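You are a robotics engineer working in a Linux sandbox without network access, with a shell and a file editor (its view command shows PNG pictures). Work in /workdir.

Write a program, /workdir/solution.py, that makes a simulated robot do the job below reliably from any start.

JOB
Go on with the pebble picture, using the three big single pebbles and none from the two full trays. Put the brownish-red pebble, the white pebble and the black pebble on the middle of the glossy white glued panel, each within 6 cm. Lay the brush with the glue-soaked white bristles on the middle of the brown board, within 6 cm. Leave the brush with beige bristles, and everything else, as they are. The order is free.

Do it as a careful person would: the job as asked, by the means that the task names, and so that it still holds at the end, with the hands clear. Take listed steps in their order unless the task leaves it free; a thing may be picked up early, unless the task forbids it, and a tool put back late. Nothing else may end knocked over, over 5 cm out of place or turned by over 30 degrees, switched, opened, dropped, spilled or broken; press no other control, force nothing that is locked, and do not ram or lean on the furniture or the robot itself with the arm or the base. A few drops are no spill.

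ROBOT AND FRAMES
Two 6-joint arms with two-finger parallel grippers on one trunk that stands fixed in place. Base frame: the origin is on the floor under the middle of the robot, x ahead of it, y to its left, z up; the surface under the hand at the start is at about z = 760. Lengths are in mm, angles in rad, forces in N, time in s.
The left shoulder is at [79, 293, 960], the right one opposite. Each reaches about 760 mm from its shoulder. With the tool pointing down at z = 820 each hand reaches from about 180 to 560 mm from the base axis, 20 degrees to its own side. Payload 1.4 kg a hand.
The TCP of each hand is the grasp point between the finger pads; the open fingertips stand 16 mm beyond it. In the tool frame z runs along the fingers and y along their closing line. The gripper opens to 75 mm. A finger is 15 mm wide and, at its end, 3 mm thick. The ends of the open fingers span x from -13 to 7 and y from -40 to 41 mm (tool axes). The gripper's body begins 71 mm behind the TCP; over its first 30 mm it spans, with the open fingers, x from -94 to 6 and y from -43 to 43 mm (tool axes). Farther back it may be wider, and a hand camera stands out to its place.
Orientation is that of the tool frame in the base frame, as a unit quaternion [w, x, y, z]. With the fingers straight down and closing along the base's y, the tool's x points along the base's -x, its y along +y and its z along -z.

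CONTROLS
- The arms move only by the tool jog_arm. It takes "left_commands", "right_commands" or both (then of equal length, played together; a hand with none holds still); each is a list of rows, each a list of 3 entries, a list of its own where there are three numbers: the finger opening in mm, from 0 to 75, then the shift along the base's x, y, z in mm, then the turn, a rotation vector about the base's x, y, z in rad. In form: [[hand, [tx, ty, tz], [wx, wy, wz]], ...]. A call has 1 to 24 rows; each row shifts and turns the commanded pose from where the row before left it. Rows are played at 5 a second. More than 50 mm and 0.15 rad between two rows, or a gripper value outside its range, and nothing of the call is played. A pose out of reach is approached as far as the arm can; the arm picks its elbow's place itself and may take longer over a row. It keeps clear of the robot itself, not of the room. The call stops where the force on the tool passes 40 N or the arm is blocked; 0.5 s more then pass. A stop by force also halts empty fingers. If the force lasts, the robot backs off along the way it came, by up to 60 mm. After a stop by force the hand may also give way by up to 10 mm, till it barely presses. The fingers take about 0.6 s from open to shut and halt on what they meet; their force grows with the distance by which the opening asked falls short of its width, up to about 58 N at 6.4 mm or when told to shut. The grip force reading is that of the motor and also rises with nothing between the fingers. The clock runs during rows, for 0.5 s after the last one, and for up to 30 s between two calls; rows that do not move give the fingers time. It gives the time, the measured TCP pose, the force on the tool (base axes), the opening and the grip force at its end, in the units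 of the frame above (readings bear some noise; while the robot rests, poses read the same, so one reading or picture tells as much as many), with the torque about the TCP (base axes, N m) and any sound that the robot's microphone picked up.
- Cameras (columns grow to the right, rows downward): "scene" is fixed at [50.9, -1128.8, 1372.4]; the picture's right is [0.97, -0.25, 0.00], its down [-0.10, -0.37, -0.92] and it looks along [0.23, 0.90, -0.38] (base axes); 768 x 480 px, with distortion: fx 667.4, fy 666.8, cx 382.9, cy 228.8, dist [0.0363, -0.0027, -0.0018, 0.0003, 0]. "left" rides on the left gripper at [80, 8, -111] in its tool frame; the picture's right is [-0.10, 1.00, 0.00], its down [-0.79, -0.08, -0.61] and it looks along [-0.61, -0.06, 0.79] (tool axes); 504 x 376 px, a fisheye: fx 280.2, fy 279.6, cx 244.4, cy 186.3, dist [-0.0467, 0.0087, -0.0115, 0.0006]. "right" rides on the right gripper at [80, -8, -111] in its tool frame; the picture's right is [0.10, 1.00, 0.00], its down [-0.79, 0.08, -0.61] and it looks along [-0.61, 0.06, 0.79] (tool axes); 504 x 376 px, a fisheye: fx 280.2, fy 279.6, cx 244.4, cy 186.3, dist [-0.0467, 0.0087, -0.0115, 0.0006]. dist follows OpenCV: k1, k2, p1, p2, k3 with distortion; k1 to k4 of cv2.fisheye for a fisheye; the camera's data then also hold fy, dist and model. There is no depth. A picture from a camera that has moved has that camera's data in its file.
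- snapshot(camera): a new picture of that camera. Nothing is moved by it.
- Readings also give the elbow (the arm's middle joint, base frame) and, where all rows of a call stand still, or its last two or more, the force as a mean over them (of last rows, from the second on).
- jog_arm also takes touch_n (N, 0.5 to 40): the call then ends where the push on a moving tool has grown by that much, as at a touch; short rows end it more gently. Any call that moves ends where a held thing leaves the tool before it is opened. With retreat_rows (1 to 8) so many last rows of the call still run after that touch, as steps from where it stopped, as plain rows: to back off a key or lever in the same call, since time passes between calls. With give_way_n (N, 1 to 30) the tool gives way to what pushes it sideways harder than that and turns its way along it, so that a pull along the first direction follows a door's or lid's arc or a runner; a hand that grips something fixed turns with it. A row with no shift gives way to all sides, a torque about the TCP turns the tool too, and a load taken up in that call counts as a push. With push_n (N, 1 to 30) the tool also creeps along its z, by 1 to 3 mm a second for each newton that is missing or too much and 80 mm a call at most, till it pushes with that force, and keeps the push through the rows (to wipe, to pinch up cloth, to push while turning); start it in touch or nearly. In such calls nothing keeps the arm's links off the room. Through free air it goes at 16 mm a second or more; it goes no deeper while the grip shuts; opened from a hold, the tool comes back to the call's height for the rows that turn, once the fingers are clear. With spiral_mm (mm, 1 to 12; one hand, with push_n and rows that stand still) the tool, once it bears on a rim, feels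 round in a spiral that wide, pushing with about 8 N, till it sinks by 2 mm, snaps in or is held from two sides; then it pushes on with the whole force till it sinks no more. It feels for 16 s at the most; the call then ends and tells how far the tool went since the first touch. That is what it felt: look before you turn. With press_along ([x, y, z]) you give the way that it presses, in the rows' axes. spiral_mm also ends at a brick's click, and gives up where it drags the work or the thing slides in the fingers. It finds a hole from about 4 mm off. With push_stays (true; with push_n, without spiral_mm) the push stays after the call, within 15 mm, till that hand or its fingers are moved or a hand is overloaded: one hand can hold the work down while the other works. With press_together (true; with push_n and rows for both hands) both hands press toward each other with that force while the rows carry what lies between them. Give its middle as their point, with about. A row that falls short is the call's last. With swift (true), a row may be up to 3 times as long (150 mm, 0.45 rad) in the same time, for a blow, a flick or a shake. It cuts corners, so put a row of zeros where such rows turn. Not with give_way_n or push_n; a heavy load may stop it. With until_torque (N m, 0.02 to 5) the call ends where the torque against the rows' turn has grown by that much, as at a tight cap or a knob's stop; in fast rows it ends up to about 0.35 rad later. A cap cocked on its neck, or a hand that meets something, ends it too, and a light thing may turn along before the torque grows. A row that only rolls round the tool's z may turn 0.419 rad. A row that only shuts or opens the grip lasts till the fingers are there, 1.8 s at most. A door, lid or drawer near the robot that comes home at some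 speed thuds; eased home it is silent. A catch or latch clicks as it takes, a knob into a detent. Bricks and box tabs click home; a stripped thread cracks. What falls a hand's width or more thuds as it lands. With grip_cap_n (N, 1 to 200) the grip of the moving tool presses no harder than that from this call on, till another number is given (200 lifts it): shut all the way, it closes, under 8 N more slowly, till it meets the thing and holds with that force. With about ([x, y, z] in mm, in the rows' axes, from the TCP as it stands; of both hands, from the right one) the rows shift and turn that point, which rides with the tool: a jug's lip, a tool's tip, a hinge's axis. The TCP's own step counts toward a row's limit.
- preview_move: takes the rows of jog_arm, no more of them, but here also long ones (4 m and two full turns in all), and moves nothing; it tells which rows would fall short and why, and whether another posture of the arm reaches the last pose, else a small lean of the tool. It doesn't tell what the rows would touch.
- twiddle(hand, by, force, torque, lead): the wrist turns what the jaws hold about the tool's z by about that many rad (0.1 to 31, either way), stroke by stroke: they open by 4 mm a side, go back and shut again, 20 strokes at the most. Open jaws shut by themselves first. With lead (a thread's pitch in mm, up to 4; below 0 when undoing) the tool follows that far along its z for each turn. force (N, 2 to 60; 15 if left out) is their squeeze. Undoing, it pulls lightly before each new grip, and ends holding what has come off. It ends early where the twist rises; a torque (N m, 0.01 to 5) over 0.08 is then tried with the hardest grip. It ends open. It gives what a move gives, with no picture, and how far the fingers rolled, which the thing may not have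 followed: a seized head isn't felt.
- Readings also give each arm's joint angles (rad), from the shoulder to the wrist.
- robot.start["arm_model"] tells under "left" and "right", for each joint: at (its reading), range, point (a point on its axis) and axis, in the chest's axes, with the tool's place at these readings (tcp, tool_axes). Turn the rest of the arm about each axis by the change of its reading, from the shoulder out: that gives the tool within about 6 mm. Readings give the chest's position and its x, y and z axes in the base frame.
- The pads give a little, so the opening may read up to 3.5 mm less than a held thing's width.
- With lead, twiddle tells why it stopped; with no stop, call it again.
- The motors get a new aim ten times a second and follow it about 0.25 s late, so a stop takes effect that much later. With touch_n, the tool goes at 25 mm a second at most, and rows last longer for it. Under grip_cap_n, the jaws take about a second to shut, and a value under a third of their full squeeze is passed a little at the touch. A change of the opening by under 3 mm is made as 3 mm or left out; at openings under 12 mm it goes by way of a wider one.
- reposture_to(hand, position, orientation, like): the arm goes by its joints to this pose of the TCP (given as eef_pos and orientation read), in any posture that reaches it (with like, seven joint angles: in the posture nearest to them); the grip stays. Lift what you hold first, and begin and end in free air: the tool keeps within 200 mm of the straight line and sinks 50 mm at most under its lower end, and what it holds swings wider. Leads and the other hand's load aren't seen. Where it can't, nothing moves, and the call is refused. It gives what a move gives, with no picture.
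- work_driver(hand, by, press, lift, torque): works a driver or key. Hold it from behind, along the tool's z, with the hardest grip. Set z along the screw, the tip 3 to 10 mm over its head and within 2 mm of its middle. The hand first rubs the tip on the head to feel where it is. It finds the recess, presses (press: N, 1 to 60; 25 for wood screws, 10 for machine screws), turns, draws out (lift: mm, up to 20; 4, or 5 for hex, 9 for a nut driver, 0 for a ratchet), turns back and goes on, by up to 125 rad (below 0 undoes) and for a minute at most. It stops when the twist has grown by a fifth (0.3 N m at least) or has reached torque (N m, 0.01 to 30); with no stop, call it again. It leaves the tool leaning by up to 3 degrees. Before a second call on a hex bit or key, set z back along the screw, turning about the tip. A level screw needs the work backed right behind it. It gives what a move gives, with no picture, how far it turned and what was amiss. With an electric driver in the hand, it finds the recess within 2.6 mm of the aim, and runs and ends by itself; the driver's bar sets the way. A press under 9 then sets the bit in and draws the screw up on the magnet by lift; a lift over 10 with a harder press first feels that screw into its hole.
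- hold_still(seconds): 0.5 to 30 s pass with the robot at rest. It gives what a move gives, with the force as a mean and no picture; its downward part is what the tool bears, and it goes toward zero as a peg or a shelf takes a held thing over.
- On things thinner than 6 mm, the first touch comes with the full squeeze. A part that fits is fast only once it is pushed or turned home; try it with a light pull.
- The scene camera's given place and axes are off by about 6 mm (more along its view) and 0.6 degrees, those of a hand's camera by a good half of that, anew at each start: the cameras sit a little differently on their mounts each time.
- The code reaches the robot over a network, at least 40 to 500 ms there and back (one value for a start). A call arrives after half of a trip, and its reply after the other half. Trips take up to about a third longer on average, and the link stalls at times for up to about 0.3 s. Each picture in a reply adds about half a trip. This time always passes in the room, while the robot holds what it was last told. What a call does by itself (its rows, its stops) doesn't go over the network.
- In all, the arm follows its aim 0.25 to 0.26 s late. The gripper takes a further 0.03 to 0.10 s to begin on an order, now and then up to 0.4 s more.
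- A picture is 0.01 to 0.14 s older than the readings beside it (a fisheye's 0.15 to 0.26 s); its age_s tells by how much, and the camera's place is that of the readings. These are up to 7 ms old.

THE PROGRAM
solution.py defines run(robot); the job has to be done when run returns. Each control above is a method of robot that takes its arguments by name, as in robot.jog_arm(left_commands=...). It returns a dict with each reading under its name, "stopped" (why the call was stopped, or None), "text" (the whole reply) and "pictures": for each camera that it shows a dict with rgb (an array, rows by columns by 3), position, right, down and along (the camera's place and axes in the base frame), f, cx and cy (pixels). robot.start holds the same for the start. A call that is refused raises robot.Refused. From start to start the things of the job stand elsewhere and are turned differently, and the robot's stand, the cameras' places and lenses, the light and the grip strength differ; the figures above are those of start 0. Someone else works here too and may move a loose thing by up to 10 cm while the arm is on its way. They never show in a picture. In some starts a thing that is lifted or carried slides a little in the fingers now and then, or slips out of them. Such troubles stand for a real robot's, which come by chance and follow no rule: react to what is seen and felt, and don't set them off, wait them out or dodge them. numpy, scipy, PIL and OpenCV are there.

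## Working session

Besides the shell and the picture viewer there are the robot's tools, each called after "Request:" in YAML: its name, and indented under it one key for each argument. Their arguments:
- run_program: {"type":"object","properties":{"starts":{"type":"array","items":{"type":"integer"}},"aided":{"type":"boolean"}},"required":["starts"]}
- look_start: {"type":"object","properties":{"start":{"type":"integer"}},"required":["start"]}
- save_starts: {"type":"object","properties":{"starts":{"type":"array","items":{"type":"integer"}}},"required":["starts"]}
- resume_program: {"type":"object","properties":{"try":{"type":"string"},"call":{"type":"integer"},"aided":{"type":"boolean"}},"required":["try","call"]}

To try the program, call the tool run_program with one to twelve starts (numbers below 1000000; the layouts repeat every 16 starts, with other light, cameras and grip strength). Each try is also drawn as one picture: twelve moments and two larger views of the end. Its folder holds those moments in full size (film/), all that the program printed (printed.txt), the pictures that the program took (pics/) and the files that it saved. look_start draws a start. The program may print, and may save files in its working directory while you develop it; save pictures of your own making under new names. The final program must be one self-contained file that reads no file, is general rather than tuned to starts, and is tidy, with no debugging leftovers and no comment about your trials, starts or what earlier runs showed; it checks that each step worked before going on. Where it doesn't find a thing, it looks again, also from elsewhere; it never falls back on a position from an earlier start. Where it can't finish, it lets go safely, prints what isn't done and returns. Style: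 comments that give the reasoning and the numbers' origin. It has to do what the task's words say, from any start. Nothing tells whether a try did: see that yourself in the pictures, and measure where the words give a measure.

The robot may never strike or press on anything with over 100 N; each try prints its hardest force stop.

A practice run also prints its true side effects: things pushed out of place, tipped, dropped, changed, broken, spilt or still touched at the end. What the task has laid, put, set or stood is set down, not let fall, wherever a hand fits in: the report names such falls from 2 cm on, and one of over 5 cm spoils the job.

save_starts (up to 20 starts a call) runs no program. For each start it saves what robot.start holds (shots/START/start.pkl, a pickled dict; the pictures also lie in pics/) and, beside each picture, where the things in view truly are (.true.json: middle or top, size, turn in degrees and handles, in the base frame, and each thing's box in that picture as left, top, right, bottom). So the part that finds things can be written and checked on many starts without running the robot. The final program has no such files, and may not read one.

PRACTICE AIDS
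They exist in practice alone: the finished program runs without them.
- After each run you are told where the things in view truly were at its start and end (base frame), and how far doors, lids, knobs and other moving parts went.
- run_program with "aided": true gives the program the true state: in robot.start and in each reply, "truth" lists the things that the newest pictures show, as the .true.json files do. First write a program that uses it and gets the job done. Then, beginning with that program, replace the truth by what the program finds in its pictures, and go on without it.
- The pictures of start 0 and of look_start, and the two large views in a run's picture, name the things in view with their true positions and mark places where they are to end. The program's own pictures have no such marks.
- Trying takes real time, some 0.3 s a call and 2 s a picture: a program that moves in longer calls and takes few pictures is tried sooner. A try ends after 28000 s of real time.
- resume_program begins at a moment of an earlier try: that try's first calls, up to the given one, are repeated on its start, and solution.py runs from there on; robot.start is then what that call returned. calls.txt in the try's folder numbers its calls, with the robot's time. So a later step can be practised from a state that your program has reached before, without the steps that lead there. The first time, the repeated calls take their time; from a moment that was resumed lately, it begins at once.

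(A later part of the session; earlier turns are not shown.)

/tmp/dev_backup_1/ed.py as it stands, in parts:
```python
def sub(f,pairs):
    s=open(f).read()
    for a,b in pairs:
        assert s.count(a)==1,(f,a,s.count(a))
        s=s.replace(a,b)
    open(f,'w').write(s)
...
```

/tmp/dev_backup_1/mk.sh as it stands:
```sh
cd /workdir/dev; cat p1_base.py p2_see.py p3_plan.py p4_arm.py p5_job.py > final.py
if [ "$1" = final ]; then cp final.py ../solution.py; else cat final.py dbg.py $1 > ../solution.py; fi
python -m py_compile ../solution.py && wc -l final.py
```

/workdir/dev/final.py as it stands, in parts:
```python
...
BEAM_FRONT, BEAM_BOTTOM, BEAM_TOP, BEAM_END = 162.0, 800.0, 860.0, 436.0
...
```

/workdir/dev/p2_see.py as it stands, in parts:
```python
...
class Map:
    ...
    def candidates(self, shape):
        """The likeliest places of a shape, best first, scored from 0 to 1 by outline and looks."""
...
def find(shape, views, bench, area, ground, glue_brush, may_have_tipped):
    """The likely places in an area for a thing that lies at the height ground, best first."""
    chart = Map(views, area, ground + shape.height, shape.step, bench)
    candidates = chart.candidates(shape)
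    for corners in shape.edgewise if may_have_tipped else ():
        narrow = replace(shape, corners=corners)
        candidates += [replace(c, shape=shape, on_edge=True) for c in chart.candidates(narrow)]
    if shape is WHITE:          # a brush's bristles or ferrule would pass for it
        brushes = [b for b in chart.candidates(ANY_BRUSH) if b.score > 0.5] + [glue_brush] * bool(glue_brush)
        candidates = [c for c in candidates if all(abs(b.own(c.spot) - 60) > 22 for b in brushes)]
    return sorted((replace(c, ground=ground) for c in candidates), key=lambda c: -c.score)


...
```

```bash
cd /workdir/dev; cat p3_plan.py p4_arm.py
```

```text
# ---------------------------------------------------------------------------------------------
# Choosing poses: many are weighed at once, and the cheapest that the arm can take wins. Each term
# of a cost is scaled to be about 1 where it begins to matter; a finger on an obstacle costs 40.

CLUTTER_TOP = BENCH + 48        # the pots, which are higher than the trays
LIFT = 32.0                     # 15 over the highest pebble, and too low for a slip to do harm


def above(position, height=LIFT):
    """The place at that height on the way down to a grip: straight over it or, where the fingers
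    have to slant in under the beam's edge, so far out that the TCP comes from 22 in front of it."""
    out = np.maximum(BEAM_FRONT + 22 - position[..., :1], 0) * np.clip(height / LIFT, 0, 1)
    return position + out * [1, 0, 0] + height * UP


def hand_points(opening):
    """Points on the outside of a hand in tool axes: the fingers' edges, its body and its camera."""
    edges = [((7, 0, TIP), (7, 0, -52)), ((7, 3, TIP), (7, 25, -52)), ((-5, 0, TIP), (-45, 0, -34)),
             ((-5, 3, TIP), (-45, 14, -34)), ((-45, 14, -34), (-94, 5, -54)), ((-45, 14, -34), (-20, 25, -66))]
    finger = np.concatenate([np.linspace(a, b, 7) for a, b in edges]) + [0, opening / 2, 0]
    body = [(x, y, z) for x in (-94, -44, 6) for y in (-43, 0, 43) for z in (-71, -101)]
    camera = [(x, y, z) for x in (45, 78, 108) for y in (-22, 22) for z in (-108, -138)]
    return np.concatenate([finger, finger * [1, -1, 1], body, camera])


def room_to_robot(points):
    """Least distance of each set of points [..., n, 3] from the beam and from what stands on it."""
    x, y, z = np.moveaxis(points, -1, 0)
    outside = np.stack([x - BEAM_FRONT, abs(y) - BEAM_END, np.maximum(BEAM_BOTTOM - z, z - BEAM_TOP)])
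    beam = np.linalg.norm(np.maximum(outside, 0), axis=0) + np.minimum(outside.max(0), 0)
    posts = np.hypot(x - 60, np.minimum(abs(y), abs(abs(y) - 300))) - 50
    return np.minimum(beam, posts).min(-1)


def angles_between(orientations, orientation):
    return Rotation.from_matrix(orientations @ orientation.T).magnitude()


class Poses:
    """Candidate poses of one hand, with what each would cost."""

    def __init__(self, hand, position, orientation, opening):
        self.position, self.orientation = position, orientation
        self.points = position[:, None] + hand_points(opening) @ np.swapaxes(orientation, 1, 2)
        arm = Posture(hand, position, orientation)
        self.room, self.reachable = room_to_robot(self.points), arm.reachable()
        # Near the ends of its joints' ranges the arm sags and answers less finely.
        self.cost = np.maximum((arm.stretch - 440) / 56, 0)**2 + (arm.roll / 1.9)**4
        self.cost += np.maximum((18 - self.room) / 6, 0)**2
        self.cost[~self.reachable | (self.room < 4)] = np.inf

    def pose(self, index):
        return self.position[index], self.orientation[index]

    def likeness(self, position, orientation):
        """From 0 to 1: half for being turned like that pose, half for having the same fingertip places."""
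        apart = self.position - position + (self.orientation - orientation)[:, :, 2] * TIP
        askew = np.cross(self.orientation[:, :, 1], orientation[:, 1])[:, 2]
        same_tips = 1 - np.linalg.norm(apart[:, :2], axis=1) / 7 - abs(askew) / 0.3
        same_turn = 1 - angles_between(self.orientation, orientation) / 0.3
        return (np.maximum(same_tips, 0) + np.maximum(same_turn, 0)) / 2

    def best(self):
        """Index of the cheapest pose, or None if there is no possible one."""
        return int(self.cost.argmin()) if np.isfinite(self.cost.min()) else None


class Obstacles:
    """Heights of what lies on the bench, in cells of 2 mm."""

    def __init__(self, things, clutter):
        x0, x1, y0, y1 = WORK_AREA
        self.origin = complex(x0 - 200, y0 - 200)
        self.heights = np.zeros(((x1 - x0 + 400) // 2, (y1 - y0 + 400) // 2), np.float32)
        self.heights[self._cells(clutter)] = CLUTTER_TOP
        self.heights = cv2.dilate(self.heights, square(9))      # out to the trays' rims
        for thing in sorted(things, key=lambda t: t.top):
            rows, columns = self._cells(thing.points(thing.shape.corners))
            cv2.fillPoly(self.heights, [np.c_[columns, rows].astype(np.int32)], thing.top)

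    def _cells(self, points):
        cells = (points - self.origin) / 2
        return (np.clip(np.rint(cells.real).astype(int), 0, self.heights.shape[0] - 1),
                np.clip(np.rint(cells.imag).astype(int), 0, self.heights.shape[1] - 1))

    def near(self, points, margin):
        """The greatest height within margin of each point."""
        size = 2 * round(margin / 2) + 1
        disc = cv2.getStructuringElement(cv2.MORPH_ELLIPSE, (size, size))
        return cv2.dilate(self.heights, disc)[self._cells(points)]

    def cost(self, points):
        """For each set of points [m, n, 3]: more the nearer it comes to an obstacle."""
        flat = points[..., 0] + 1j * points[..., 1]
        return sum(price * (self.near(flat, margin) > points[..., 2]).any(1)
                   for margin, price in ((10, 1), (6, 3), (4, 6), (0, 30)))


def combinations(*values):
    return [array.ravel() for array in np.meshgrid(*values, indexing="ij")]


def jaw_opening(shape):
    """About 12 mm of room on either side of a pebble or of the brush's neck."""
    return 38.0 if shape is BRUSH else 48.0


def tip_gap(shape):
    """How far the fingertips stay over the ground: enough to keep them out of the glue, yet
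    below the widest part of the flattest pebble (6) and of the brush's handle (4)."""
    return 1.0 if shape is BRUSH else 3.2


def holding_poses(hand, shape, spots, ground, yaw, pitch, roll):
    """Poses in which the tool's axis runs through a thing that rests at spots."""
    orientation = attitude(yaw, pitch, roll)
    tips = np.array([(x, y * jaw_opening(shape) / 2, TIP) for x in (7, -5) for y in (-1, 1)])
    over_middle = tip_gap(shape) - (orientation[:, 2] @ tips.T).min(1) - shape.height
    middle = np.c_[spots.real, spots.imag, np.full(len(spots), ground + shape.height)]
    position = middle + orientation[:, :, 2] * (over_middle / orientation[:, 2, 2])[:, None]
    return Poses(hand, position, orientation, jaw_opening(shape))


# Leaning back reaches things close to the beam; leaning out reaches the far plates.
PITCHES = np.radians([-24, -16, -8, 0, 8, 16, 22, 28, 34, 40])


def plan_grip(hand, thing, obstacles):
    """The ways to take a thing, and the pitch of each. A pebble is best taken across its width;
    the brush must be, by its neck, near its centre of mass and well away from the glue. Close to
    an obstacle the jaws come down off centre, and push the thing clear as they shut."""
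    if thing.shape is BRUSH:
        turns, along, aside = np.radians([0, 180]), [5, -10, 18, -25], [0, -5, 5, -9, 9]
    else:
        turns, along, aside = np.radians(np.arange(0, 360, 12)), [0], [0, -7, 7]
    turns, along, aside, pitch, roll = combinations(turns, along, aside, PITCHES, [0, -0.1, 0.1])
    spots = thing.points(along + 1j * aside * np.exp(1j * turns))
    poses = holding_poses(hand, thing.shape, spots, thing.ground, thing.yaw + turns, pitch, roll)
    poses.cost += 4 * np.sin(turns)**2 + (along / 20)**2 + (aside / 4)**2 + (pitch / 0.4)**2 + (roll / 0.06)**2
    poses.cost += obstacles.cost(poses.points)
    raised = [poses.points + (above(poses.position, height) - poses.position)[:, None]
              for height in (LIFT / 2, LIFT)]
    poses.cost[room_to_robot(np.concatenate(raised, 1)) < 4] = np.inf
    return poses, pitch


def plan_release(hand, thing, aim, ground, obstacles):
    """The ways to set a thing down at aim or up to 20 mm short of it, and the pitch of each.
    A brush taken on its edge (8 by 17) is leant past its tipping point, so that it ends flat."""
    heading, shape, rolls = azimuth(hand, [aim.real, aim.imag]), thing.shape, [0]
    if shape is BRUSH:
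        rolls = [-0.6, 0.6] if thing.on_edge else [0, -0.14, 0.14, -0.28, 0.28]
    short, yaw, pitch, roll = combinations([0, 10, 20], np.radians(np.arange(-105, 106, 15)), PITCHES, rolls)
    spots = aim - short * np.exp(1j * heading)
    poses = holding_poses(hand, shape, spots, ground, heading + yaw, pitch, roll)
    poses.cost += (short / 12)**2 + (pitch / 0.6)**2 + (roll / 0.2)**2 + obstacles.cost(poses.points)
    return poses, pitch


def plan_look(hand, thing, like):
    """A pose, turned as nearly as may be to like, whose camera shows the thing clear of the
    fingers. The picture begins about straight along the tool's axis from the camera, 80 mm off
    that axis, so a large thing is put farther off and towards the fingers' side."""
    radius = thing.shape.radius
    yaw, pitch, farther = combinations(np.radians(np.arange(0, 360, 10)), PITCHES[1:-1], [0, 30])
    orientation = attitude(yaw, pitch)
    in_tool = np.c_[np.full(len(yaw), min(0, 55 - radius)), 0 * yaw, 70 + 0.75 * radius + farther]
    position = [thing.spot.real, thing.spot.imag, thing.top] - (orientation @ in_tool[..., None])[..., 0]
    poses = Poses(hand, position, orientation, OPEN)
    poses.cost += angles_between(orientation, like) + (pitch / 0.3)**2 + farther / 60
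    rim = thing.points(thing.shape.outline * (1 + 8 / radius))
    rim = np.c_[rim.real, rim.imag, np.full(len(rim), thing.top)]
    camera = (position + orientation @ [80, 0, -111])[:, None]
    too_flat = np.linalg.norm((rim - camera)[..., :2], axis=-1) > 0.9 * SLANT * (camera - rim)[..., 2]
    poses.cost += 30 * (behind_beam(camera, rim) | too_flat).mean(1)
    return poses


# ---------------------------------------------------------------------------------------------
# Moving an arm
#
# Friction holds the tool 4 to 9 mm behind its command in height, and the arm is soft: about 0.4 N
# for each further mm. The force readings are too unsteady to show so light a touch, but the
# position is read to 0.1 mm. So a touch is known by the tool no longer following.

GRIP_FORCE = 30.0       # a hundred times the weight of a pebble or the brush
REST = (np.zeros(3), np.zeros(3))
STALL = 7.0             # mm of command without answer: about 3 N; sticking joints give up to 4 mm


def angles_of(hand, position, orientation):
    """Yaw, pitch and roll, the yaw counted the way round that the roll joint can go."""
    yaw, pitch, roll = Rotation.from_matrix(orientation @ TOOL_DOWN).as_euler("ZYX")
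    heading = azimuth(hand, position - orientation @ WRIST_TO_TCP)
    return np.array([heading + wrap(yaw - heading), -pitch, roll])


def straight_way(hand, start, end, stride, turning=0.13):
    """Poses from one to another, at most stride and turning apart, eased so that a load is not jerked."""
    angles = angles_of(hand, *start)
    shift, swing = end[0] - start[0], angles_of(hand, *end) - angles
    # Easing makes the longest step 1.5 times the mean one.
    count = int(np.ceil(1.5 * max(np.linalg.norm(shift) / stride, abs(swing).sum() / turning, 0.1)))
    t = np.arange(1, count + 1)[:, None] / count
    t = t * t * (3 - 2 * t)
    return start[0] + t * shift, attitude(*(angles + t * swing).T)


def whole_way(hand, stops, stride, turning=0.13):
    legs = [straight_way(hand, a, b, stride, turning) for a, b in zip(stops, stops[1:])]
    return [np.concatenate(part) for part in zip(*legs)]


class Arm:
    """One arm, spoken to in true poses."""

    def __init__(self, robot, hand):
        self.robot, self.hand = robot, hand
        self.errors, self.calibrated = Errors(hand), False
        self.bench = None               # the bench's colour in this hand's camera
        self.jaws = OPEN                # the opening last asked for
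        self.lead = np.zeros(3)         # how far the commanded position is ahead of the reading
        self._note(robot.start)
        place, axes = View.read_camera(robot.start["pictures"][hand])
        self.mount = (self.read_orientation.T @ (place - self.read_position), self.read_orientation.T @ axes)

    def _note(self, reply):
        w, x, y, z = reply[self.hand + "_orientation"]
        self.read_orientation = Rotation.from_quat([x, y, z, w]).as_matrix()
        self.read_position = np.array(reply[self.hand + "_eef_pos"], float)
        self.opening = reply[self.hand + "_opening"]

    @property
    def pose(self):
        return self.errors.true_pose(self.read_position, self.read_orientation)

    @property
    def position(self):
        return self.pose[0]

    @property
    def orientation(self):
        return self.pose[1]

    @property
    def holding(self):
        """Empty jaws shut to 0; the thinnest thing, the brush on its edge, reads over 4."""
        return self.jaws == 0 and self.opening > 4

    def _play(self, rows, **options):
        """Play rows of (shift, turn), 24 to a call. False if they were stopped or refused."""
        for first in range(0, len(rows), 24):
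            part, before = rows[first:first + 24], self.read_position
            commands = [[self.jaws, list(map(float, shift)), list(map(float, spin))] for shift, spin in part]
            try:
                reply = self.robot.jog_arm(**{self.hand + "_commands": commands}, **options)
            except self.robot.Refused:
                return False
            self._note(reply)
            self.lead += np.sum([shift for shift, _ in part], 0) - (self.read_position - before)
            if reply["stopped"] or np.linalg.norm(self.lead) > 30 or "out of reach" in reply["text"]:
                self.lead[:] = 0        # the robot has taken the command back to where the tool is
            if reply["stopped"]:
                return False
        return True

    def _rows(self, positions, orientations):
        rows, p, r = [], self.read_position, self.read_orientation
        for pose in zip(positions, orientations):
            next_p, next_r = self.errors.reading_for(*pose)
            rows.append((next_p - p, Rotation.from_matrix(next_r @ r.T).as_rotvec()))
            p, r = next_p, next_r
        return rows

    def move(self, position, orientation, stride=36):
        """Go straight there, to within the joints' friction. False if stopped."""
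        rows = self._rows(*straight_way(self.hand, self.pose, (np.array(position, float), orientation), stride))
        # The lead left by the last move is given up on the way, or it would add to the new one.
        share = self.lead / max(len(rows), 3)
        rows += [REST] * max(3 - len(rows), 0)
        return self._play([(shift - share, spin) for shift, spin in rows] + [REST])

    def _route(self, position, orientation):
        """Stops on a way there. Where the straight one grazes the beam, the hand backs away from
        it, turns, and comes in again."""
        ends = self.pose, (np.array(position, float), orientation)

        def room(stops):
            positions, orientations = whole_way(self.hand, stops, 12)
            poses = Poses(self.hand, positions, orientations, self.opening)
            return min(poses.room.min(), 12) - 20 * np.mean(~poses.reachable)

        detours = [[ends[0], *[(np.maximum(p, [BEAM_FRONT + out, -np.inf, 0]), r) for p, r in ends], ends[1]]
                   for out in (60, 85, 110, 135)]
        return max([list(ends)] + detours, key=lambda stops: room(stops) - 1.5 * (len(stops) > 2))

    def travel(self, position, orientation, stride=36):
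        stops = self._route(position, orientation)
        return all(self.move(*stop, stride) for stop in stops[1:])

    def can_come_down(self, position, orientation):
        """Whether the robot, which keeps clear of its body by its readings, would go there."""
        stops = self._route(above(position), orientation) + [(position, orientation)]
        rows = self._rows(*whole_way(self.hand, stops, 200, turning=0.6))[:24]
        commands = [[self.jaws, shift.tolist(), spin.tolist()] for shift, spin in rows]
        commands[0][1] = (rows[0][0] - self.lead).tolist()
        try:
            reply = self.robot.preview_move(**{self.hand + "_commands": commands})
        except self.robot.Refused:
            return False
        return not reply.get(self.hand + " hand would fall short")

    def _step(self, rise, over=None):
        """One small step in height. With over it also steers the TCP over that place, but no
        harder than friction calls for: a fingertip that has caught would later spring free."""
        aside = np.zeros(2)
        if over is not None:
            miss = above(over, self.position[2] + rise - over[2]) - self.position
            aside = np.clip(self.lead[:2] + 0.7 * miss[:2], -7, 7) - self.lead[:2]
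        return self._play(self._rows([self.position + [*aside, rise]], [self.orientation]))

    def sink(self, height, depth, over=None):
        """Come down towards a height until the tool rests on something. False if there is
        nothing down to depth below it."""
        mark, idle = self.position[2], -12.0        # friction first has to change sides
        for _ in range(40):
            if self.position[2] < height - depth:
                break
            drop = np.clip((self.position[2] - height) / 3, 2.5, 5)
            moved_on = self._step(-drop, over)
            idle += drop
            if self.position[2] < mark - 1.2:
                mark, idle = self.position[2], 0.0
            # High up a touch is unlikely, and the joints are still breaking free one by one.
            if idle > STALL * (1 if self.position[2] < height + 11 else 2) or not moved_on:
                return True
        return False

    def ease_down(self, height, over=None):
        """Come down to a height, or to the first sign of a touch (about 1.5 N) in the last 8 mm.
        The light plates are not to be leant on: a few newtons can shove or flip them."""
        if not self.sink(height, -8, over):
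            free = self.lead[2]
            for _ in range(10):
                if self.position[2] < height + 1 or self.lead[2] < free - 3.5:
                    break
                self._step(-2, over)
        self.relax()

    def hover(self, over, gap):
        """After a touch, rise clear and come down again to gap above it, exactly over a place.
        It takes about 11 mm of command to break the friction's hold on the way up."""
        height = self.position[2] + gap
        self._play([((gap + 11) * UP - self.lead, np.zeros(3)), REST])
        for _ in range(12):
            if self.position[2] > height + 1:
                break
            self._step(2.5)
        self._step(-2 - self.lead[2], over)
        for _ in range(20):
            if self.position[2] < height + 1:
                break
            self._step(-1.5, over)
        self.relax()

    def relax(self):
        """After coming down, take the command back towards the middle of the friction's hold (2.5
        below the tool), so that the tool neither creeps on nor drops when its support goes.
        More than 5 mm, or a quick move, would lift it."""
        rise = np.clip(-2.5 - self.lead[2], 0, 4.8)
        self._play([(rise / 4 * UP, np.zeros(3))] * 4 + [REST])

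    def wait(self):
        """The jaws start late and take a second to shut; this gives them time to settle."""
        self._play([REST])

    def set_jaws(self, opening):
        if opening != self.jaws:
            self.jaws = float(opening)
            self._play([REST], grip_cap_n=GRIP_FORCE)
            self.wait()

    def look(self):
        """A picture is older than the pose that comes with it, and the soft arm takes a while to
        settle. So one is used only when it repeats the one before, to about a pixel."""
        before = None
        for _ in range(10):
            picture = self.robot.snapshot(camera=self.hand)["pictures"][self.hand]
            light = blur(np.log(picture["rgb"][..., :3].mean(2) + 8), 1.5)
            light -= light.mean()
            if before is not None and np.percentile(abs(light - before), 95) < 0.1:     # grain gives 0.02
                break
            before = light
        return View(picture, self.mount, self.opening, self.errors)
```

```bash
cd /workdir/dev; cat p5_job.py
```

```text
# ---------------------------------------------------------------------------------------------
# The job

GOALS = {RED: PANEL, WHITE: PANEL, BLACK: PANEL, BRUSH: BOARD}
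ON_GOAL = 50.0          # the job's 60, less the error of measuring it
TRUST = 0.13            # about what a thing's score loses when a third of it is hidden
# Poses (x, y, z, yaw, pitch) of the left hand for its survey; the right hand's are mirrored. The
# first three look along the beam, which would hide the near strip from any other side; the rest
# differ in height, reach and turn, so that each joint's error shows.
SURVEY = [(300, 330, 985, -1.57, 0), (300, 170, 985, -1.57, 0), (290, 20, 965, -1.57, 0), (330, 130, 980, 0, 0),
          (430, 130, 890, 0, 0), (470, 170, 890, -1.7, 0), (490, 120, 880, -0.4, 0.3)]
SURVEY_AREA = {"left": (140, 770, -280, 560), "right": (140, 770, -520, 280)}     # what each sees sharply
SURVEY_SHIFTS = [(0, 0, 0), (-25, 45, -25), (15, -30, -30)]     # a new survey looks from elsewhere
PARKED = (300, 400, 980)        # high and to its own side, out of the other arm's way
FREE_AIR = 880.0                # from this height of the TCP on, the hand is over everything in reach


def flat(position):
    return complex(position[0], position[1])


def surroundings(thing, margin):
    reach = thing.shape.radius + margin
    return thing.spot.real - reach, thing.spot.real + reach, thing.spot.imag - reach, thing.spot.imag + reach


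def nearer_hand(spot):
    return "left" if spot.imag > 0 else "right"


@dataclass
class Plan:
    hand: str
    grip: tuple             # position and orientation
    release: tuple
    detour: bool            # the release is only at a place where the other hand can take over
    cost: float


class Job:
    def __init__(self, robot):
        self.arms = {hand: Arm(robot, hand) for hand in SIDE}
        self.known = {}                             # shape: where it was last seen or left
        self.surveys = {hand: 0 for hand in SIDE}
        self.misses = Counter()                     # shape: the searches that didn't find it
        self.handled = set()                        # only these shapes can have been tipped over
        self.clutter = {}                           # hand: the points that it saw
        self.bad_grips = []                         # (the thing's spot, pose, what it costs from now on)

    # ---- looking

    def rise(self, arm):
        if arm.position[2] < FREE_AIR - 10:
            arm.travel([*arm.position[:2], FREE_AIR], arm.orientation)

    def park(self, arm):
        place = np.array(PARKED) * [1, SIDE[arm.hand], 1]
        for _ in range(3):
            if np.linalg.norm(arm.position - place) > 40:
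                self.rise(arm)
                arm.travel(place, TOOL_DOWN)

    def use(self, hand):
        """That arm, once the other one is out of its way."""
        self.park(self.arms["left" if hand == "right" else "right"])
        return self.arms[hand]

    def ground_at(self, spot):
        on_plate = any(self.known[plate].covers(spot) for plate in (PANEL, BOARD) if plate in self.known)
        return PLATE_TOP if on_plate else BENCH

    def obstacles(self, but):
        things = [thing for shape, thing in self.known.items() if shape is not but]
        return Obstacles(things, np.concatenate(list(self.clutter.values())))

    def sight(self, arm, shape, views, area, ground, trust=0.0):
        """Where views show a thing, or None. Trust is added to the score of its known place."""
        def merit(found):
            return found.score + (trust if trust and abs(found.spot - self.known[shape].spot) < 20 else 0)

        def best(area, ground):
            found = find(shape, views, arm.bench, area, ground, self.known.get(BRUSH), shape in self.handled)
            return max((f for f in found if merit(f) > shape.sure), key=merit, default=None)

        thing = best(area, ground)
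        # What it lies on decides the plane of the map.
        if thing and shape in GOALS and self.ground_at(thing.spot) != ground:
            thing = best(surroundings(thing, 30), self.ground_at(thing.spot)) or thing
        return thing

    def recognise(self, arm, shape, views, trust):
        """Find a known thing again, within the 100 that someone may have moved it, and note its place."""
        before = self.known[shape]
        if thing := self.sight(arm, shape, views, surroundings(before, 125), before.ground, trust):
            self.known[shape] = thing
        return thing

    def survey(self, hand, shapes):
        """Photograph the bench, learn the hand's errors from it, and find these shapes."""
        arm, side, views = self.use(hand), SIDE[hand], []
        shift = SURVEY_SHIFTS[self.surveys[hand] % len(SURVEY_SHIFTS)]
        self.surveys[hand] += 1
        self.rise(arm)
        arm.set_jaws(OPEN)
        for *position, yaw, pitch in SURVEY:
            arm.travel(np.add(position, shift) * [1, side, 1], attitude(yaw * side, pitch))
            views.append(arm.look())
        if not arm.calibrated:
            arm.errors, agreeing = calibrate(hand, views)
            arm.calibrated = agreeing > 50          # four corner pairs for each of the 13 unknowns
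            arm.bench = bench_colour(views)
            self.clutter[hand] = Map(views, WORK_AREA, BENCH + 10, 2, arm.bench).clutter()
        for shape in shapes:
            thing = self.sight(arm, shape, views, SURVEY_AREA[hand], BENCH)
            if thing and (shape not in self.known or thing.score > self.known[shape].score):
                self.known[shape] = thing

    def inspect(self, arm, shape, like=None):
        """Look closely where a thing should be, from up to three sides. Returns it, or None.
        The plates and what lies on them get the benefit of the doubt: a plate is never seen whole
        from one side, and the white pebble hardly stands out from the white panel."""
        views, trust = [], TRUST * (self.ground_at(self.known[shape].spot) == PLATE_TOP)
        poses = plan_look(arm.hand, self.known[shape], arm.orientation if like is None else like)
        arm.set_jaws(OPEN)
        while len(views) < 3 and (i := poses.best()) is not None:
            arm.travel(*poses.pose(i))
            views.append(arm.look())
            seen = self.recognise(arm, shape, views[-1:], trust)
            if seen or (len(views) > 1 and (seen := self.recognise(arm, shape, views, trust))):
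                return seen
            poses.cost[angles_between(poses.orientation, poses.orientation[i]) < 0.9] = np.inf
        # Glare can burn out half of the white panel; the other half still shows that it has stayed.
        if shape is PANEL and views and (seen := self.recognise(arm, shape, views, 3 * TRUST)):
            return seen
        del self.known[shape]
        return None

    def search(self, shape):
        """Make sure that a thing's place is known, by new surveys if need be."""
        for hand in sorted(SIDE, key=self.surveys.get):
            if shape not in self.known and self.misses[shape] < len(SURVEY_SHIFTS):
                self.survey(hand, [other for other in (PANEL, BOARD, *GOALS) if other not in self.known])
        self.misses[shape] += shape not in self.known
        return shape in self.known

    # ---- deciding

    def on_goal(self, shape):
        thing, goal = self.known.get(shape), self.known.get(GOALS[shape])
        return bool(thing and goal) and abs(thing.spot - goal.spot) < ON_GOAL

    def failures_at(self, spot):
        return [(pose, price) for place, pose, price in self.bad_grips if abs(place - spot) < 12]

    def aim(self, hand, shape):
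        """The brush goes to the very middle. The pebbles go to a triangle 28 from it, which
        leaves room for the fingers; its far corners come first, so that none is reached over."""
        middle = self.known[GOALS[shape]].spot
        if shape is BRUSH:
            return middle
        outward = np.exp(1j * azimuth(hand, [middle.real, middle.imag]))
        others = [self.known[other].spot for other in PEBBLES if other is not shape and other in self.known]
        places = middle + 28 * outward * np.exp(1j * np.radians([60, -60, 180, 120, -120, 0]))
        return max(places, key=lambda place: min([abs(place - other) for other in others] + [40]))

    def meeting_place(self, shape, obstacles):
        """A free spot between the arms, for a thing that no hand can both take and deliver."""
        places = grid(280, 380, -60, 60, 20)
        heights = obstacles.near(places[:, None] + ellipse(*[2 * shape.radius] * 2), 30).max(1)
        return places[np.lexsort((abs(places.imag), heights))[0]]

    def plan(self, shape, hands):
        """The cheapest Plan, or None."""
        thing, obstacles, plans = self.known[shape], self.obstacles(shape), []
        for detour in (False, True):
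            for hand in hands:
                aim = self.meeting_place(shape, obstacles) if detour else self.aim(hand, shape)
                grips, grip_pitch = plan_grip(hand, thing, obstacles)
                for pose, price in self.failures_at(thing.spot):
                    grips.cost += price * grips.likeness(*pose)
                releases, release_pitch = plan_release(hand, thing, aim, self.ground_at(aim), obstacles)
                # A pebble may be set down tilted; the long brush has to stay level.
                for pitches in PITCHES[:, None] if shape is BRUSH else [PITCHES]:
                    grip_cost = np.where(np.isin(grip_pitch, pitches), grips.cost, np.inf)
                    release_cost = np.where(np.isin(release_pitch, pitches), releases.cost, np.inf)
                    plans.append(Plan(hand, grips.pose(grip_cost.argmin()), releases.pose(release_cost.argmin()),
                                      detour, grip_cost.min() + release_cost.min()))
            best = min(plans, key=lambda plan: plan.cost)
            if np.isfinite(best.cost):
                return best
        return None

    # ---- handling

    def take(self, arm, shape, position, orientation):
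        """Grip a thing from above and lift it. False, with the hand open again, if that failed."""
        thing, price = self.known[shape], 6
        if arm.travel(above(position), orientation, stride=25):
            # A last look: it may have been moved while the hand came down. Up to 8 mm or
            # 0.15 rad the planned grip still fits.
            if seen := self.recognise(arm, shape, [arm.look()], TRUST):
                shift = seen.spot - thing.spot
                if abs(shift) > 8 or (shape is BRUSH and abs(wrap(seen.yaw - thing.yaw)) > 0.15):
                    return False
                position = position + [shift.real, shift.imag, 0]
            # A first miss says nothing against the grip: if the thing is then found in the same
            # place again, it was only too close or too hidden to be recognised.
            if not (seen or self.failures_at(thing.spot)):
                price = 0
            elif self.grip(arm, shape, position):
                arm.move(above(position, LIFT + 4), orientation, stride=12)
                if arm.holding:
                    return True
        self.bad_grips.append((thing.spot, (position, orientation), price))
        self.let_go(arm)
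        return False

    def grip(self, arm, shape, position):
        """The ground is felt for, as its height is known to 5 mm only; but where a finger could
        meet the glued panel, the pictures' height has to do. An earlier touch means that a finger
        has come down on something or, if other grips end the same way, that the height is off."""
        self.handled.add(shape)
        too_high = position[2] - tip_gap(shape) + 5.5 + 2 * min(len(self.failures_at(self.known[shape].spot)), 2)
        if PANEL in self.known and self.known[PANEL].covers(flat(position), 35):
            arm.ease_down(position[2], position)
            if arm.position[2] > too_high + 2:      # it stops at the first doubt, 2 mm sooner
                return False
        elif arm.sink(position[2], 12, position) and arm.position[2] < too_high:
            # A leaning fingertip touches with one corner; its middle, 6 from there, is higher.
            lean = np.linalg.norm(arm.orientation[:2, 2])
            arm.hover(position, max(tip_gap(shape) - 6 * lean, 0.7))
        else:
            return False
        arm.set_jaws(0)
        low, high = (4, 22) if shape is BRUSH else (8, 33)      # least and greatest width, less the pads' give
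        return low < arm.opening < high

    def let_go(self, arm):
        """Open just enough to clear what is between the fingers, and rise."""
        arm.set_jaws(max(arm.jaws, min(max(arm.opening, 20) + 14, OPEN)))
        arm.move(above(arm.position, LIFT + 4), arm.orientation, stride=12)

    def carry(self, arm, shape, position, orientation):
        """Bring a held thing over a pose, low unless clutter is in the way. False if it didn't get there."""
        stops = [(above(position), orientation)]
        way = np.linspace(flat(arm.position), flat(position), 60)
        if self.obstacles(shape).near(way, 20).max() >= CLUTTER_TOP:
            height = CLUTTER_TOP + LIFT + 4         # the load hangs 20 below the TCP
            stops = [([*arm.position[:2], height], arm.orientation), ([*position[:2], height], orientation)] + stops
        for _ in range(3):
            if arm.holding and all(arm.travel(*stop, stride=25) for stop in stops):
                return arm.holding
            arm.wait()
        return False

    def deliver(self, arm, shape, release, grip):
        """Set a held thing down at the release or, if the way is blocked, where it was taken.
        Wherever it ends, by a slip too, its likely place is noted."""
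        arrived = self.carry(arm, shape, *release)
        if arm.holding:
            if not arrived:
                self.carry(arm, shape, *grip)
            arm.ease_down(release[0][2] if arrived else grip[0][2])
        spot = flat(arm.position + 8 * arm.orientation[:, 2])
        yaw = self.known[shape].yaw + Rotation.from_matrix(arm.orientation @ grip[1].T).as_rotvec()[2]
        self.known[shape] = Found(shape, spot, yaw, 0, self.ground_at(spot))
        self.let_go(arm)

    def move(self, shape):
        """One attempt to bring a thing to its goal."""
        hands = [hand for hand, arm in self.arms.items() if arm.calibrated]
        if not (hands and self.search(shape) and self.search(GOALS[shape])) or self.on_goal(shape):
            return
        if not (plan := self.plan(shape, hands)):
            del self.known[shape]       # out of reach as it was seen; a new survey may see it better
            return
        arm, expected = self.use(plan.hand), self.known[shape].spot
        if not (plan.detour or self.inspect(arm, GOALS[shape], plan.release[1])):
            return
        seen = self.inspect(arm, shape, plan.grip[1])
        # A thing that has been moved is seen at a slant; the next attempt looks at it squarely.
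        if not seen or abs(seen.spot - expected) > 25:
            return
        arm.set_jaws(jaw_opening(shape))
        for _ in range(25):             # a preview moves nothing, so many grips can be asked about
            if not (plan := self.plan(shape, [arm.hand])):
                return
            if arm.can_come_down(*plan.grip):
                if self.take(arm, shape, *plan.grip):
                    self.deliver(arm, shape, plan.release, plan.grip)
                    self.inspect(arm, shape)
                return
            self.bad_grips.append((seen.spot, plan.grip, 12))

    def run(self):
        """Up to three rounds of five attempts a thing: a slip or a moved thing costs one or two."""
        for hand, arm in self.arms.items():
            while not arm.calibrated and self.surveys[hand] < len(SURVEY_SHIFTS):
                self.survey(hand, [PANEL, BOARD, *GOALS])
        for _ in range(3):
            for shape in GOALS:
                for _ in range(5):
                    if not self.on_goal(shape):
                        self.move(shape)
            # A later step, or someone else, may have shifted what was done earlier.
            for goal in (BOARD, PANEL):
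                if self.search(goal):
                    arm = self.use(nearer_hand(self.known[goal].spot))
                    for shape in [goal] + [s for s in GOALS if GOALS[s] is goal and self.on_goal(s)]:
                        self.inspect(arm, shape)
            if all(map(self.on_goal, GOALS)):
                break
        for arm in self.arms.values():
            self.park(arm)


def run(robot):
    """Do the job. Every attempt ends with the hand open and raised, so giving up is safe too."""
    job = Job(robot)
    job.run()
    for shape, goal in GOALS.items():
        if not job.on_goal(shape):
            print(f"Not done: the {shape.name} was not seen on the middle of the {goal.name}.")
```

```bash
cd /workdir/dev; cat ed.py; cat d23.py; cat x_resume.py; cat dbg.py; cat st.sh
```

```text
def sub(f,pairs):
    s=open(f).read()
    for a,b in pairs:
        assert s.count(a)==1,(f,a,s.count(a))
        s=s.replace(a,b)
    open(f,'w').write(s)
def between(f,a,b,new):
    s=open(f).read(); i=s.index(a); j=s.index(b,i) if b else len(s)
    open(f,'w').write(s[:i]+new+s[j:])
exec(open('rl.py').read())
import os
for d in sorted(glob.glob('../runs/019*')+glob.glob('../runs/023*')+glob.glob('../runs/026*')+glob.glob('../runs/022*')):
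    V,L=runlog(os.path.basename(d)); out=[]
    sets=[V[:7],V[7:14]]+([V[43:50],V[66:73],V[80:87]] if '1010' in d else [])
    for vs in sets:
        ar=(140,230,-280,560) if vs[0].hand=='left' else (140,230,-520,280)
        for sh in PEBBLES:
            c=[x for x in find(sh,vs,vs[0].bench,ar,BENCH,None,True) if x.spot.real<176 and x.score>.4]
            if c: out.append('%s %s(%d %d %.2f%s)'%(vs[0].hand[0],sh.name[:3],c[0].spot.real,c[0].spot.imag,c[0].score,'E'*c[0].on_edge))
    print(d[8:],*out,flush=True)

_run2=run
def run(robot):
    class R:
        Refused=robot.Refused
        def __getattr__(s,k): return getattr(robot,k)
    r=R(); st=dict(robot.jog_arm(left_commands=[[75,[0,0,0],[0,0,0]]]*3,right_commands=[[75,[0,0,0],[0,0,0]]]*3))
    st['pictures']={h:robot.snapshot(camera=h)['pictures'][h] for h in SIDE}
    r.start=st
    _i0=Job.__init__
    def i2(self,rb): _i0(self,rb); self.handled.update(GOALS)
    Job.__init__=i2
    _run2(r)


# ======== debugging wrapper (development only)
import pickle, time
_LOG=open('log.txt','w'); _V=[]; _T=[0.]; _N=[0]
def _w(*a):
    print('%6.1f #%3d'%(_T[0],_N[0]),*a,file=_LOG); _LOG.flush()
def _ang(R):
    y,p,r=Rotation.from_matrix(R@TOOL_DOWN).as_euler('ZYX',degrees=True); return '(%d %d %d)'%(round(y),round(-p),round(r))
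_f=lambda v:'['+' '.join('%.1f'%x for x in v)+']'
_note=Arm._note
def _n(self,reply):
    _note(self,reply); _T[0]=reply['clock']; self.force=reply[self.hand+'_force']; self.gf=reply[self.hand+'_grip_force']
    if reply['stopped']: _w('     stop',self.hand,reply['stopped']); _E.append('STOP:'+reply['stopped'][:70])
    for k in reply:
        if 'sound' in k or 'hear' in k: _w('     SOUND',reply[k])
Arm._note=_n
def _wrapm(name):
    fn=getattr(Arm,name)
    def g(self,*a,**k):
        n=_N[0]; r=fn(self,*a,**k)
        if n==_N[0]: return r
        extra='dz %.1f'%(self.position[2]-a[0]) if name in('sink','ease_down') else '' if name=='relax' else 'err '+_f(self.position-a[0]) if name!='set_jaws' else str(a[0])
        _w('   ',self.hand[0],name,extra,'n',_N[0]-n,'->',r,_f(self.position),_ang(self.orientation),'op %.1f gf %.0f'%(self.opening,self.gf),'lead',_f(self.lead)); return r
    setattr(Arm,name,g)
for _m in('move','sink','ease_down','hover','set_jaws','can_come_down','relax'): _wrapm(_m)
_TR=[]; _st=Arm._step
def _s2(self,rise,over=None):
    r=_st(self,rise,over); _TR.append((self.position[2],self.lead[2],self.force[2])); return r
Arm._step=_s2
_ed=Arm.ease_down
def _e2(self,height,over=None):
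    _TR.clear(); r=_ed(self,height,over); _w('    TRACE',' '.join('%.1f/%.1f'%(z-height,l) for z,l,f in _TR[-11:])); return r
Arm.ease_down=_e2
_look=Arm.look
def _l(self):
    v=_look(self); _V.append((self.hand,v)); _w('    look',len(_V)-1); return v
Arm.look=_l
_find=find
def find(shape,views,bench,area,ground,gb,tp):
    r=_find(shape,views,bench,area,ground,gb,tp); around=None if area in SURVEY_AREA.values() else complex(area[0]+area[1],area[2]+area[3])/2
    _w('  find',shape.name,[i for i,(h,v) in enumerate(_V) if any(v is u for u in views)],ground,None if around is None else np.round(around),'=>',*(['%.1f %.1f yaw %d'%(r[0].spot.real,r[0].spot.imag,np.degrees(r[0].yaw)),*['(%d %d %.2f)'%(c.spot.real,c.spot.imag,c.score) for c in r[1:] if c.score>max(.5,r[0].score-.2) and abs(c.spot-r[0].spot)>30][:1],'EDGE'*r[0].on_edge,'score %.2f'%r[0].score] if r else [None])); return r
def _wrapj(name):
    fn=getattr(Job,name)
    def g(self,*a,**k):
        _w(name.upper(),*[x.name if isinstance(x,Shape) else x if isinstance(x,str) else '' for x in a]); r=fn(self,*a,**k)
        if name=='take' and not r: _w('TAKE FAILED'); _E.append('takefail:'+a[1].name[:9])
        if name=='carry' and not r: _w('CARRY FAILED'); _E.append('carryfail:'+a[1].name[:5])
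        if name=='inspect' and not r: _w('INSPECT FAILED'); _E.append('unseen:'+a[1].name[:9])
        if name in('move','survey'): _E.append(name[0]+':'+(a[0].name[:5] if name=='move' else a[0][0]))
        return r
    setattr(Job,name,g)
_E=[]
for _m in('survey','inspect','take','deliver','move','carry'): _wrapj(_m)
_init=Job.__init__; _J=[]
def _i(self,robot): _init(self,robot); _J.append(self)
Job.__init__=_i
_run=run
class _R:
    def __init__(s,r): s._r=r; s.start=r.start; s.Refused=r.Refused
    def __getattr__(s,k):
        def g(**kw):
            _N[0]+=1
            try: r=getattr(s._r,k)(**kw)
            except s.Refused as e: _w('REFUSED',e); _E.append('REFUSED'); raise
            for line in r['text'].splitlines():
                if any(w in line.lower() for w in('sound','thud','heard','short','slid','slip')): _w('     TEXT',line[:200])
            return r
        return g
def run(robot):
    try: _run(_R(robot))
    finally:
        J=_J[0]
        pickle.dump(dict(views=[(h,v.lens,v.mount,v.opening) for h,v in _V],errors={h:a.errors.values for h,a in J.arms.items()},bench={h:a.bench for h,a in J.arms.items()},
            known={s.name:(t.spot,t.yaw,t.score,t.ground) for s,t in J.known.items()}),open('log.pkl','wb'))
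        print(' '.join(_E),'t=%d'%_T[0])
# weak finds and grip statistics of runs
for d in ../runs/$1; do echo "== $(basename $d) $(cat $d/printed.txt | tail -1 | cut -c1-200)"; 
grep -E "find" $d/log.txt | awk '{s=$NF; if (s=="None" || s+0<0.72) print}' | grep -v "\[.*,.*,.*,.*,.*\]" | cut -c1-110
python3 - $d <<'P'
import sys,re
o=[];fl=None
for l in open(sys.argv[1]+'/log.txt'):
    m=re.search(r'(sink|hover|set_jaws|relax) (\S*).*?-> (\S+) \[(\S+) (\S+) (\S+)\].*op (\S+).*lead \[(.*)\]',l)
    if not m: continue
    k,z,x,y=m[1],float(m[6]),float(m[4]),float(m[5])
    if k=='sink': fl=z; dz=re.search(r'dz (\S+)',l)[1]; o.append(('P' if float(m[7])>30 else 'R')+dz+m[3][0])
    if k=='hover': e=re.search(r'err \[(\S+) (\S+)',l); o[-1]+=' gap%.1f xy%.1f'%(z-fl,abs(complex(float(e[1]),float(e[2])))); p=complex(x,y)
    if k=='set_jaws' and m[2]=='0': o[-1]+=' >%.1f mv%.1f op%s'%(z-fl,abs(complex(x,y)-p),m[7])
print(' | '.join(o))
P
done
```

```bash
cd /workdir/dev; export OMP_NUM_THREADS=1
python - <<'P'
from ed import *
sub('p2_see.py',[("""        candidates += [replace(c, shape=shape, on_edge=True) for c in chart.candidates(narrow)]
""","""        # The line of shade along the beam would pass for a dark thing on its edge.
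        candidates += [replace(c, shape=shape, on_edge=True) for c in chart.candidates(narrow)
                       if c.spot.real > BEAM_FRONT + 12]
""")])
P
bash mk.sh x_resume.py; time python d23.py
```

```text
1325 final.py
019_start151
019_start152
019_start160
019_start161
019_start162
019_start163
022_start165
022_start166
022_start168
022_start170
022_start171
022_start173
023_start169
023_start172
023_start174
023_start175
023_start177
023_start180
026_start1010 r bla(164 -156 0.79) r bla(163 -156 0.75) r bla(164 -156 0.88)
026_start1026
026_start1042
real	0m18.500s
user	0m17.481s
sys	0m1.012s
```

Request:
resume_program:
  try: "026_start1010"
  call: 262

```text
start 1010: the program ran to its end; ended at 1159 s after 472 calls; force stops 0; side effects: none; picture: runs/027_start1010/film.png
truly, at the start (base frame, mm): large veined round pebble middle [250.0, -9.0, 768.0], turned -140.0 degrees; glued panel top [482.0, -98.0, 768.0], turned 135.0 degrees; large chipped pebble middle [305.0, 12.0, 767.0], turned -134.0 degrees; large veined round pebble middle [182.0, -146.0, 766.0], turned 53.0 degrees; glue brush middle [241.0, 160.0, 764.0], turned -110.0 degrees; brown board top [559.0, 167.0, 768.0], turned -101.0 degrees; painted board middle [554.0, 168.0, 764.0], turned -101.0 degrees; glued panel middle [484.0, -100.0, 764.0], turned 135.0 degrees; veined round pebble middle [391.0, -340.0, 767.0], turned 66.0 degrees; chipped pebble middle [406.0, -340.0, 768.0], turned 111.0 degrees; paper sheet middle [550.0, -50.0, 760.0], its own corners [[402.0, 55.0, 760.0], [401.0, -155.0, 760.0], [698.0, -155.0, 761.0], [699.0, 55.0, 760.0]], 100% lying open; large angular pebble middle [429.0, -341.0, 771.0], turned -136.0 degrees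; round pebble middle [400.0, -356.0, 769.0], turned -29.0 degrees; bare panel middle [515.0, 400.0, 764.0], turned -88.0 degrees; paint brush middle [385.0, 449.0, 764.0], turned 88.0 degrees; veined angular pebble middle [418.0, -364.0, 767.0], turned 40.0 degrees
truly, at the end (base frame, mm): large veined round pebble middle [488.0, -65.0, 777.0], turned -162.0 degrees; glued panel top [482.0, -98.0, 768.0], turned 135.0 degrees; large chipped pebble middle [514.0, -114.0, 776.0], turned -158.0 degrees; large veined round pebble middle [156.0, -152.0, 766.0], turned -5.0 degrees; glue brush middle [544.0, 168.0, 772.0], turned -14.0 degrees; brown board top [559.0, 167.0, 768.0], turned -101.0 degrees; round pebble middle [395.0, -424.0, 770.0], turned 125.0 degrees; small veined round pebble middle [399.0, -387.0, 767.0], turned -80.0 degrees; speckled round pebble middle [400.0, -405.0, 767.0], turned 147.0 degrees; paint brush middle [385.0, 449.0, 764.0], turned 88.0 degrees; speckled round pebble middle [399.0, -373.0, 767.0], turned -142.0 degrees; round pebble middle [400.0, -356.0, 769.0], turned -29.0 degrees; speckled round pebble middle [397.0, -446.0, 768.0], turned -159.0 degrees; veined round pebble middle [391.0, -340.0, 767.0], turned 66.0 degrees; speckled round pebble middle [415.0, -394.0, 770.0], turned -163.0 degrees; round pebble middle [415.0, -415.0, 768.0], turned -149.0 degrees
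Not done: the black pebble was not seen on the middle of the glued panel.
s:l s:r takefail:black peb m:black STOP:stopped in row 1 (right hand): the held thing left the tool; the comma takefail:black peb m:black m:black m:black s:l s:r m:black m:glue  s:l s:r m:black s:l s:r m:black s:l s:r m:black s:l s:r m:black m:black m:black m:black m:black m:black m:black t=1158
```

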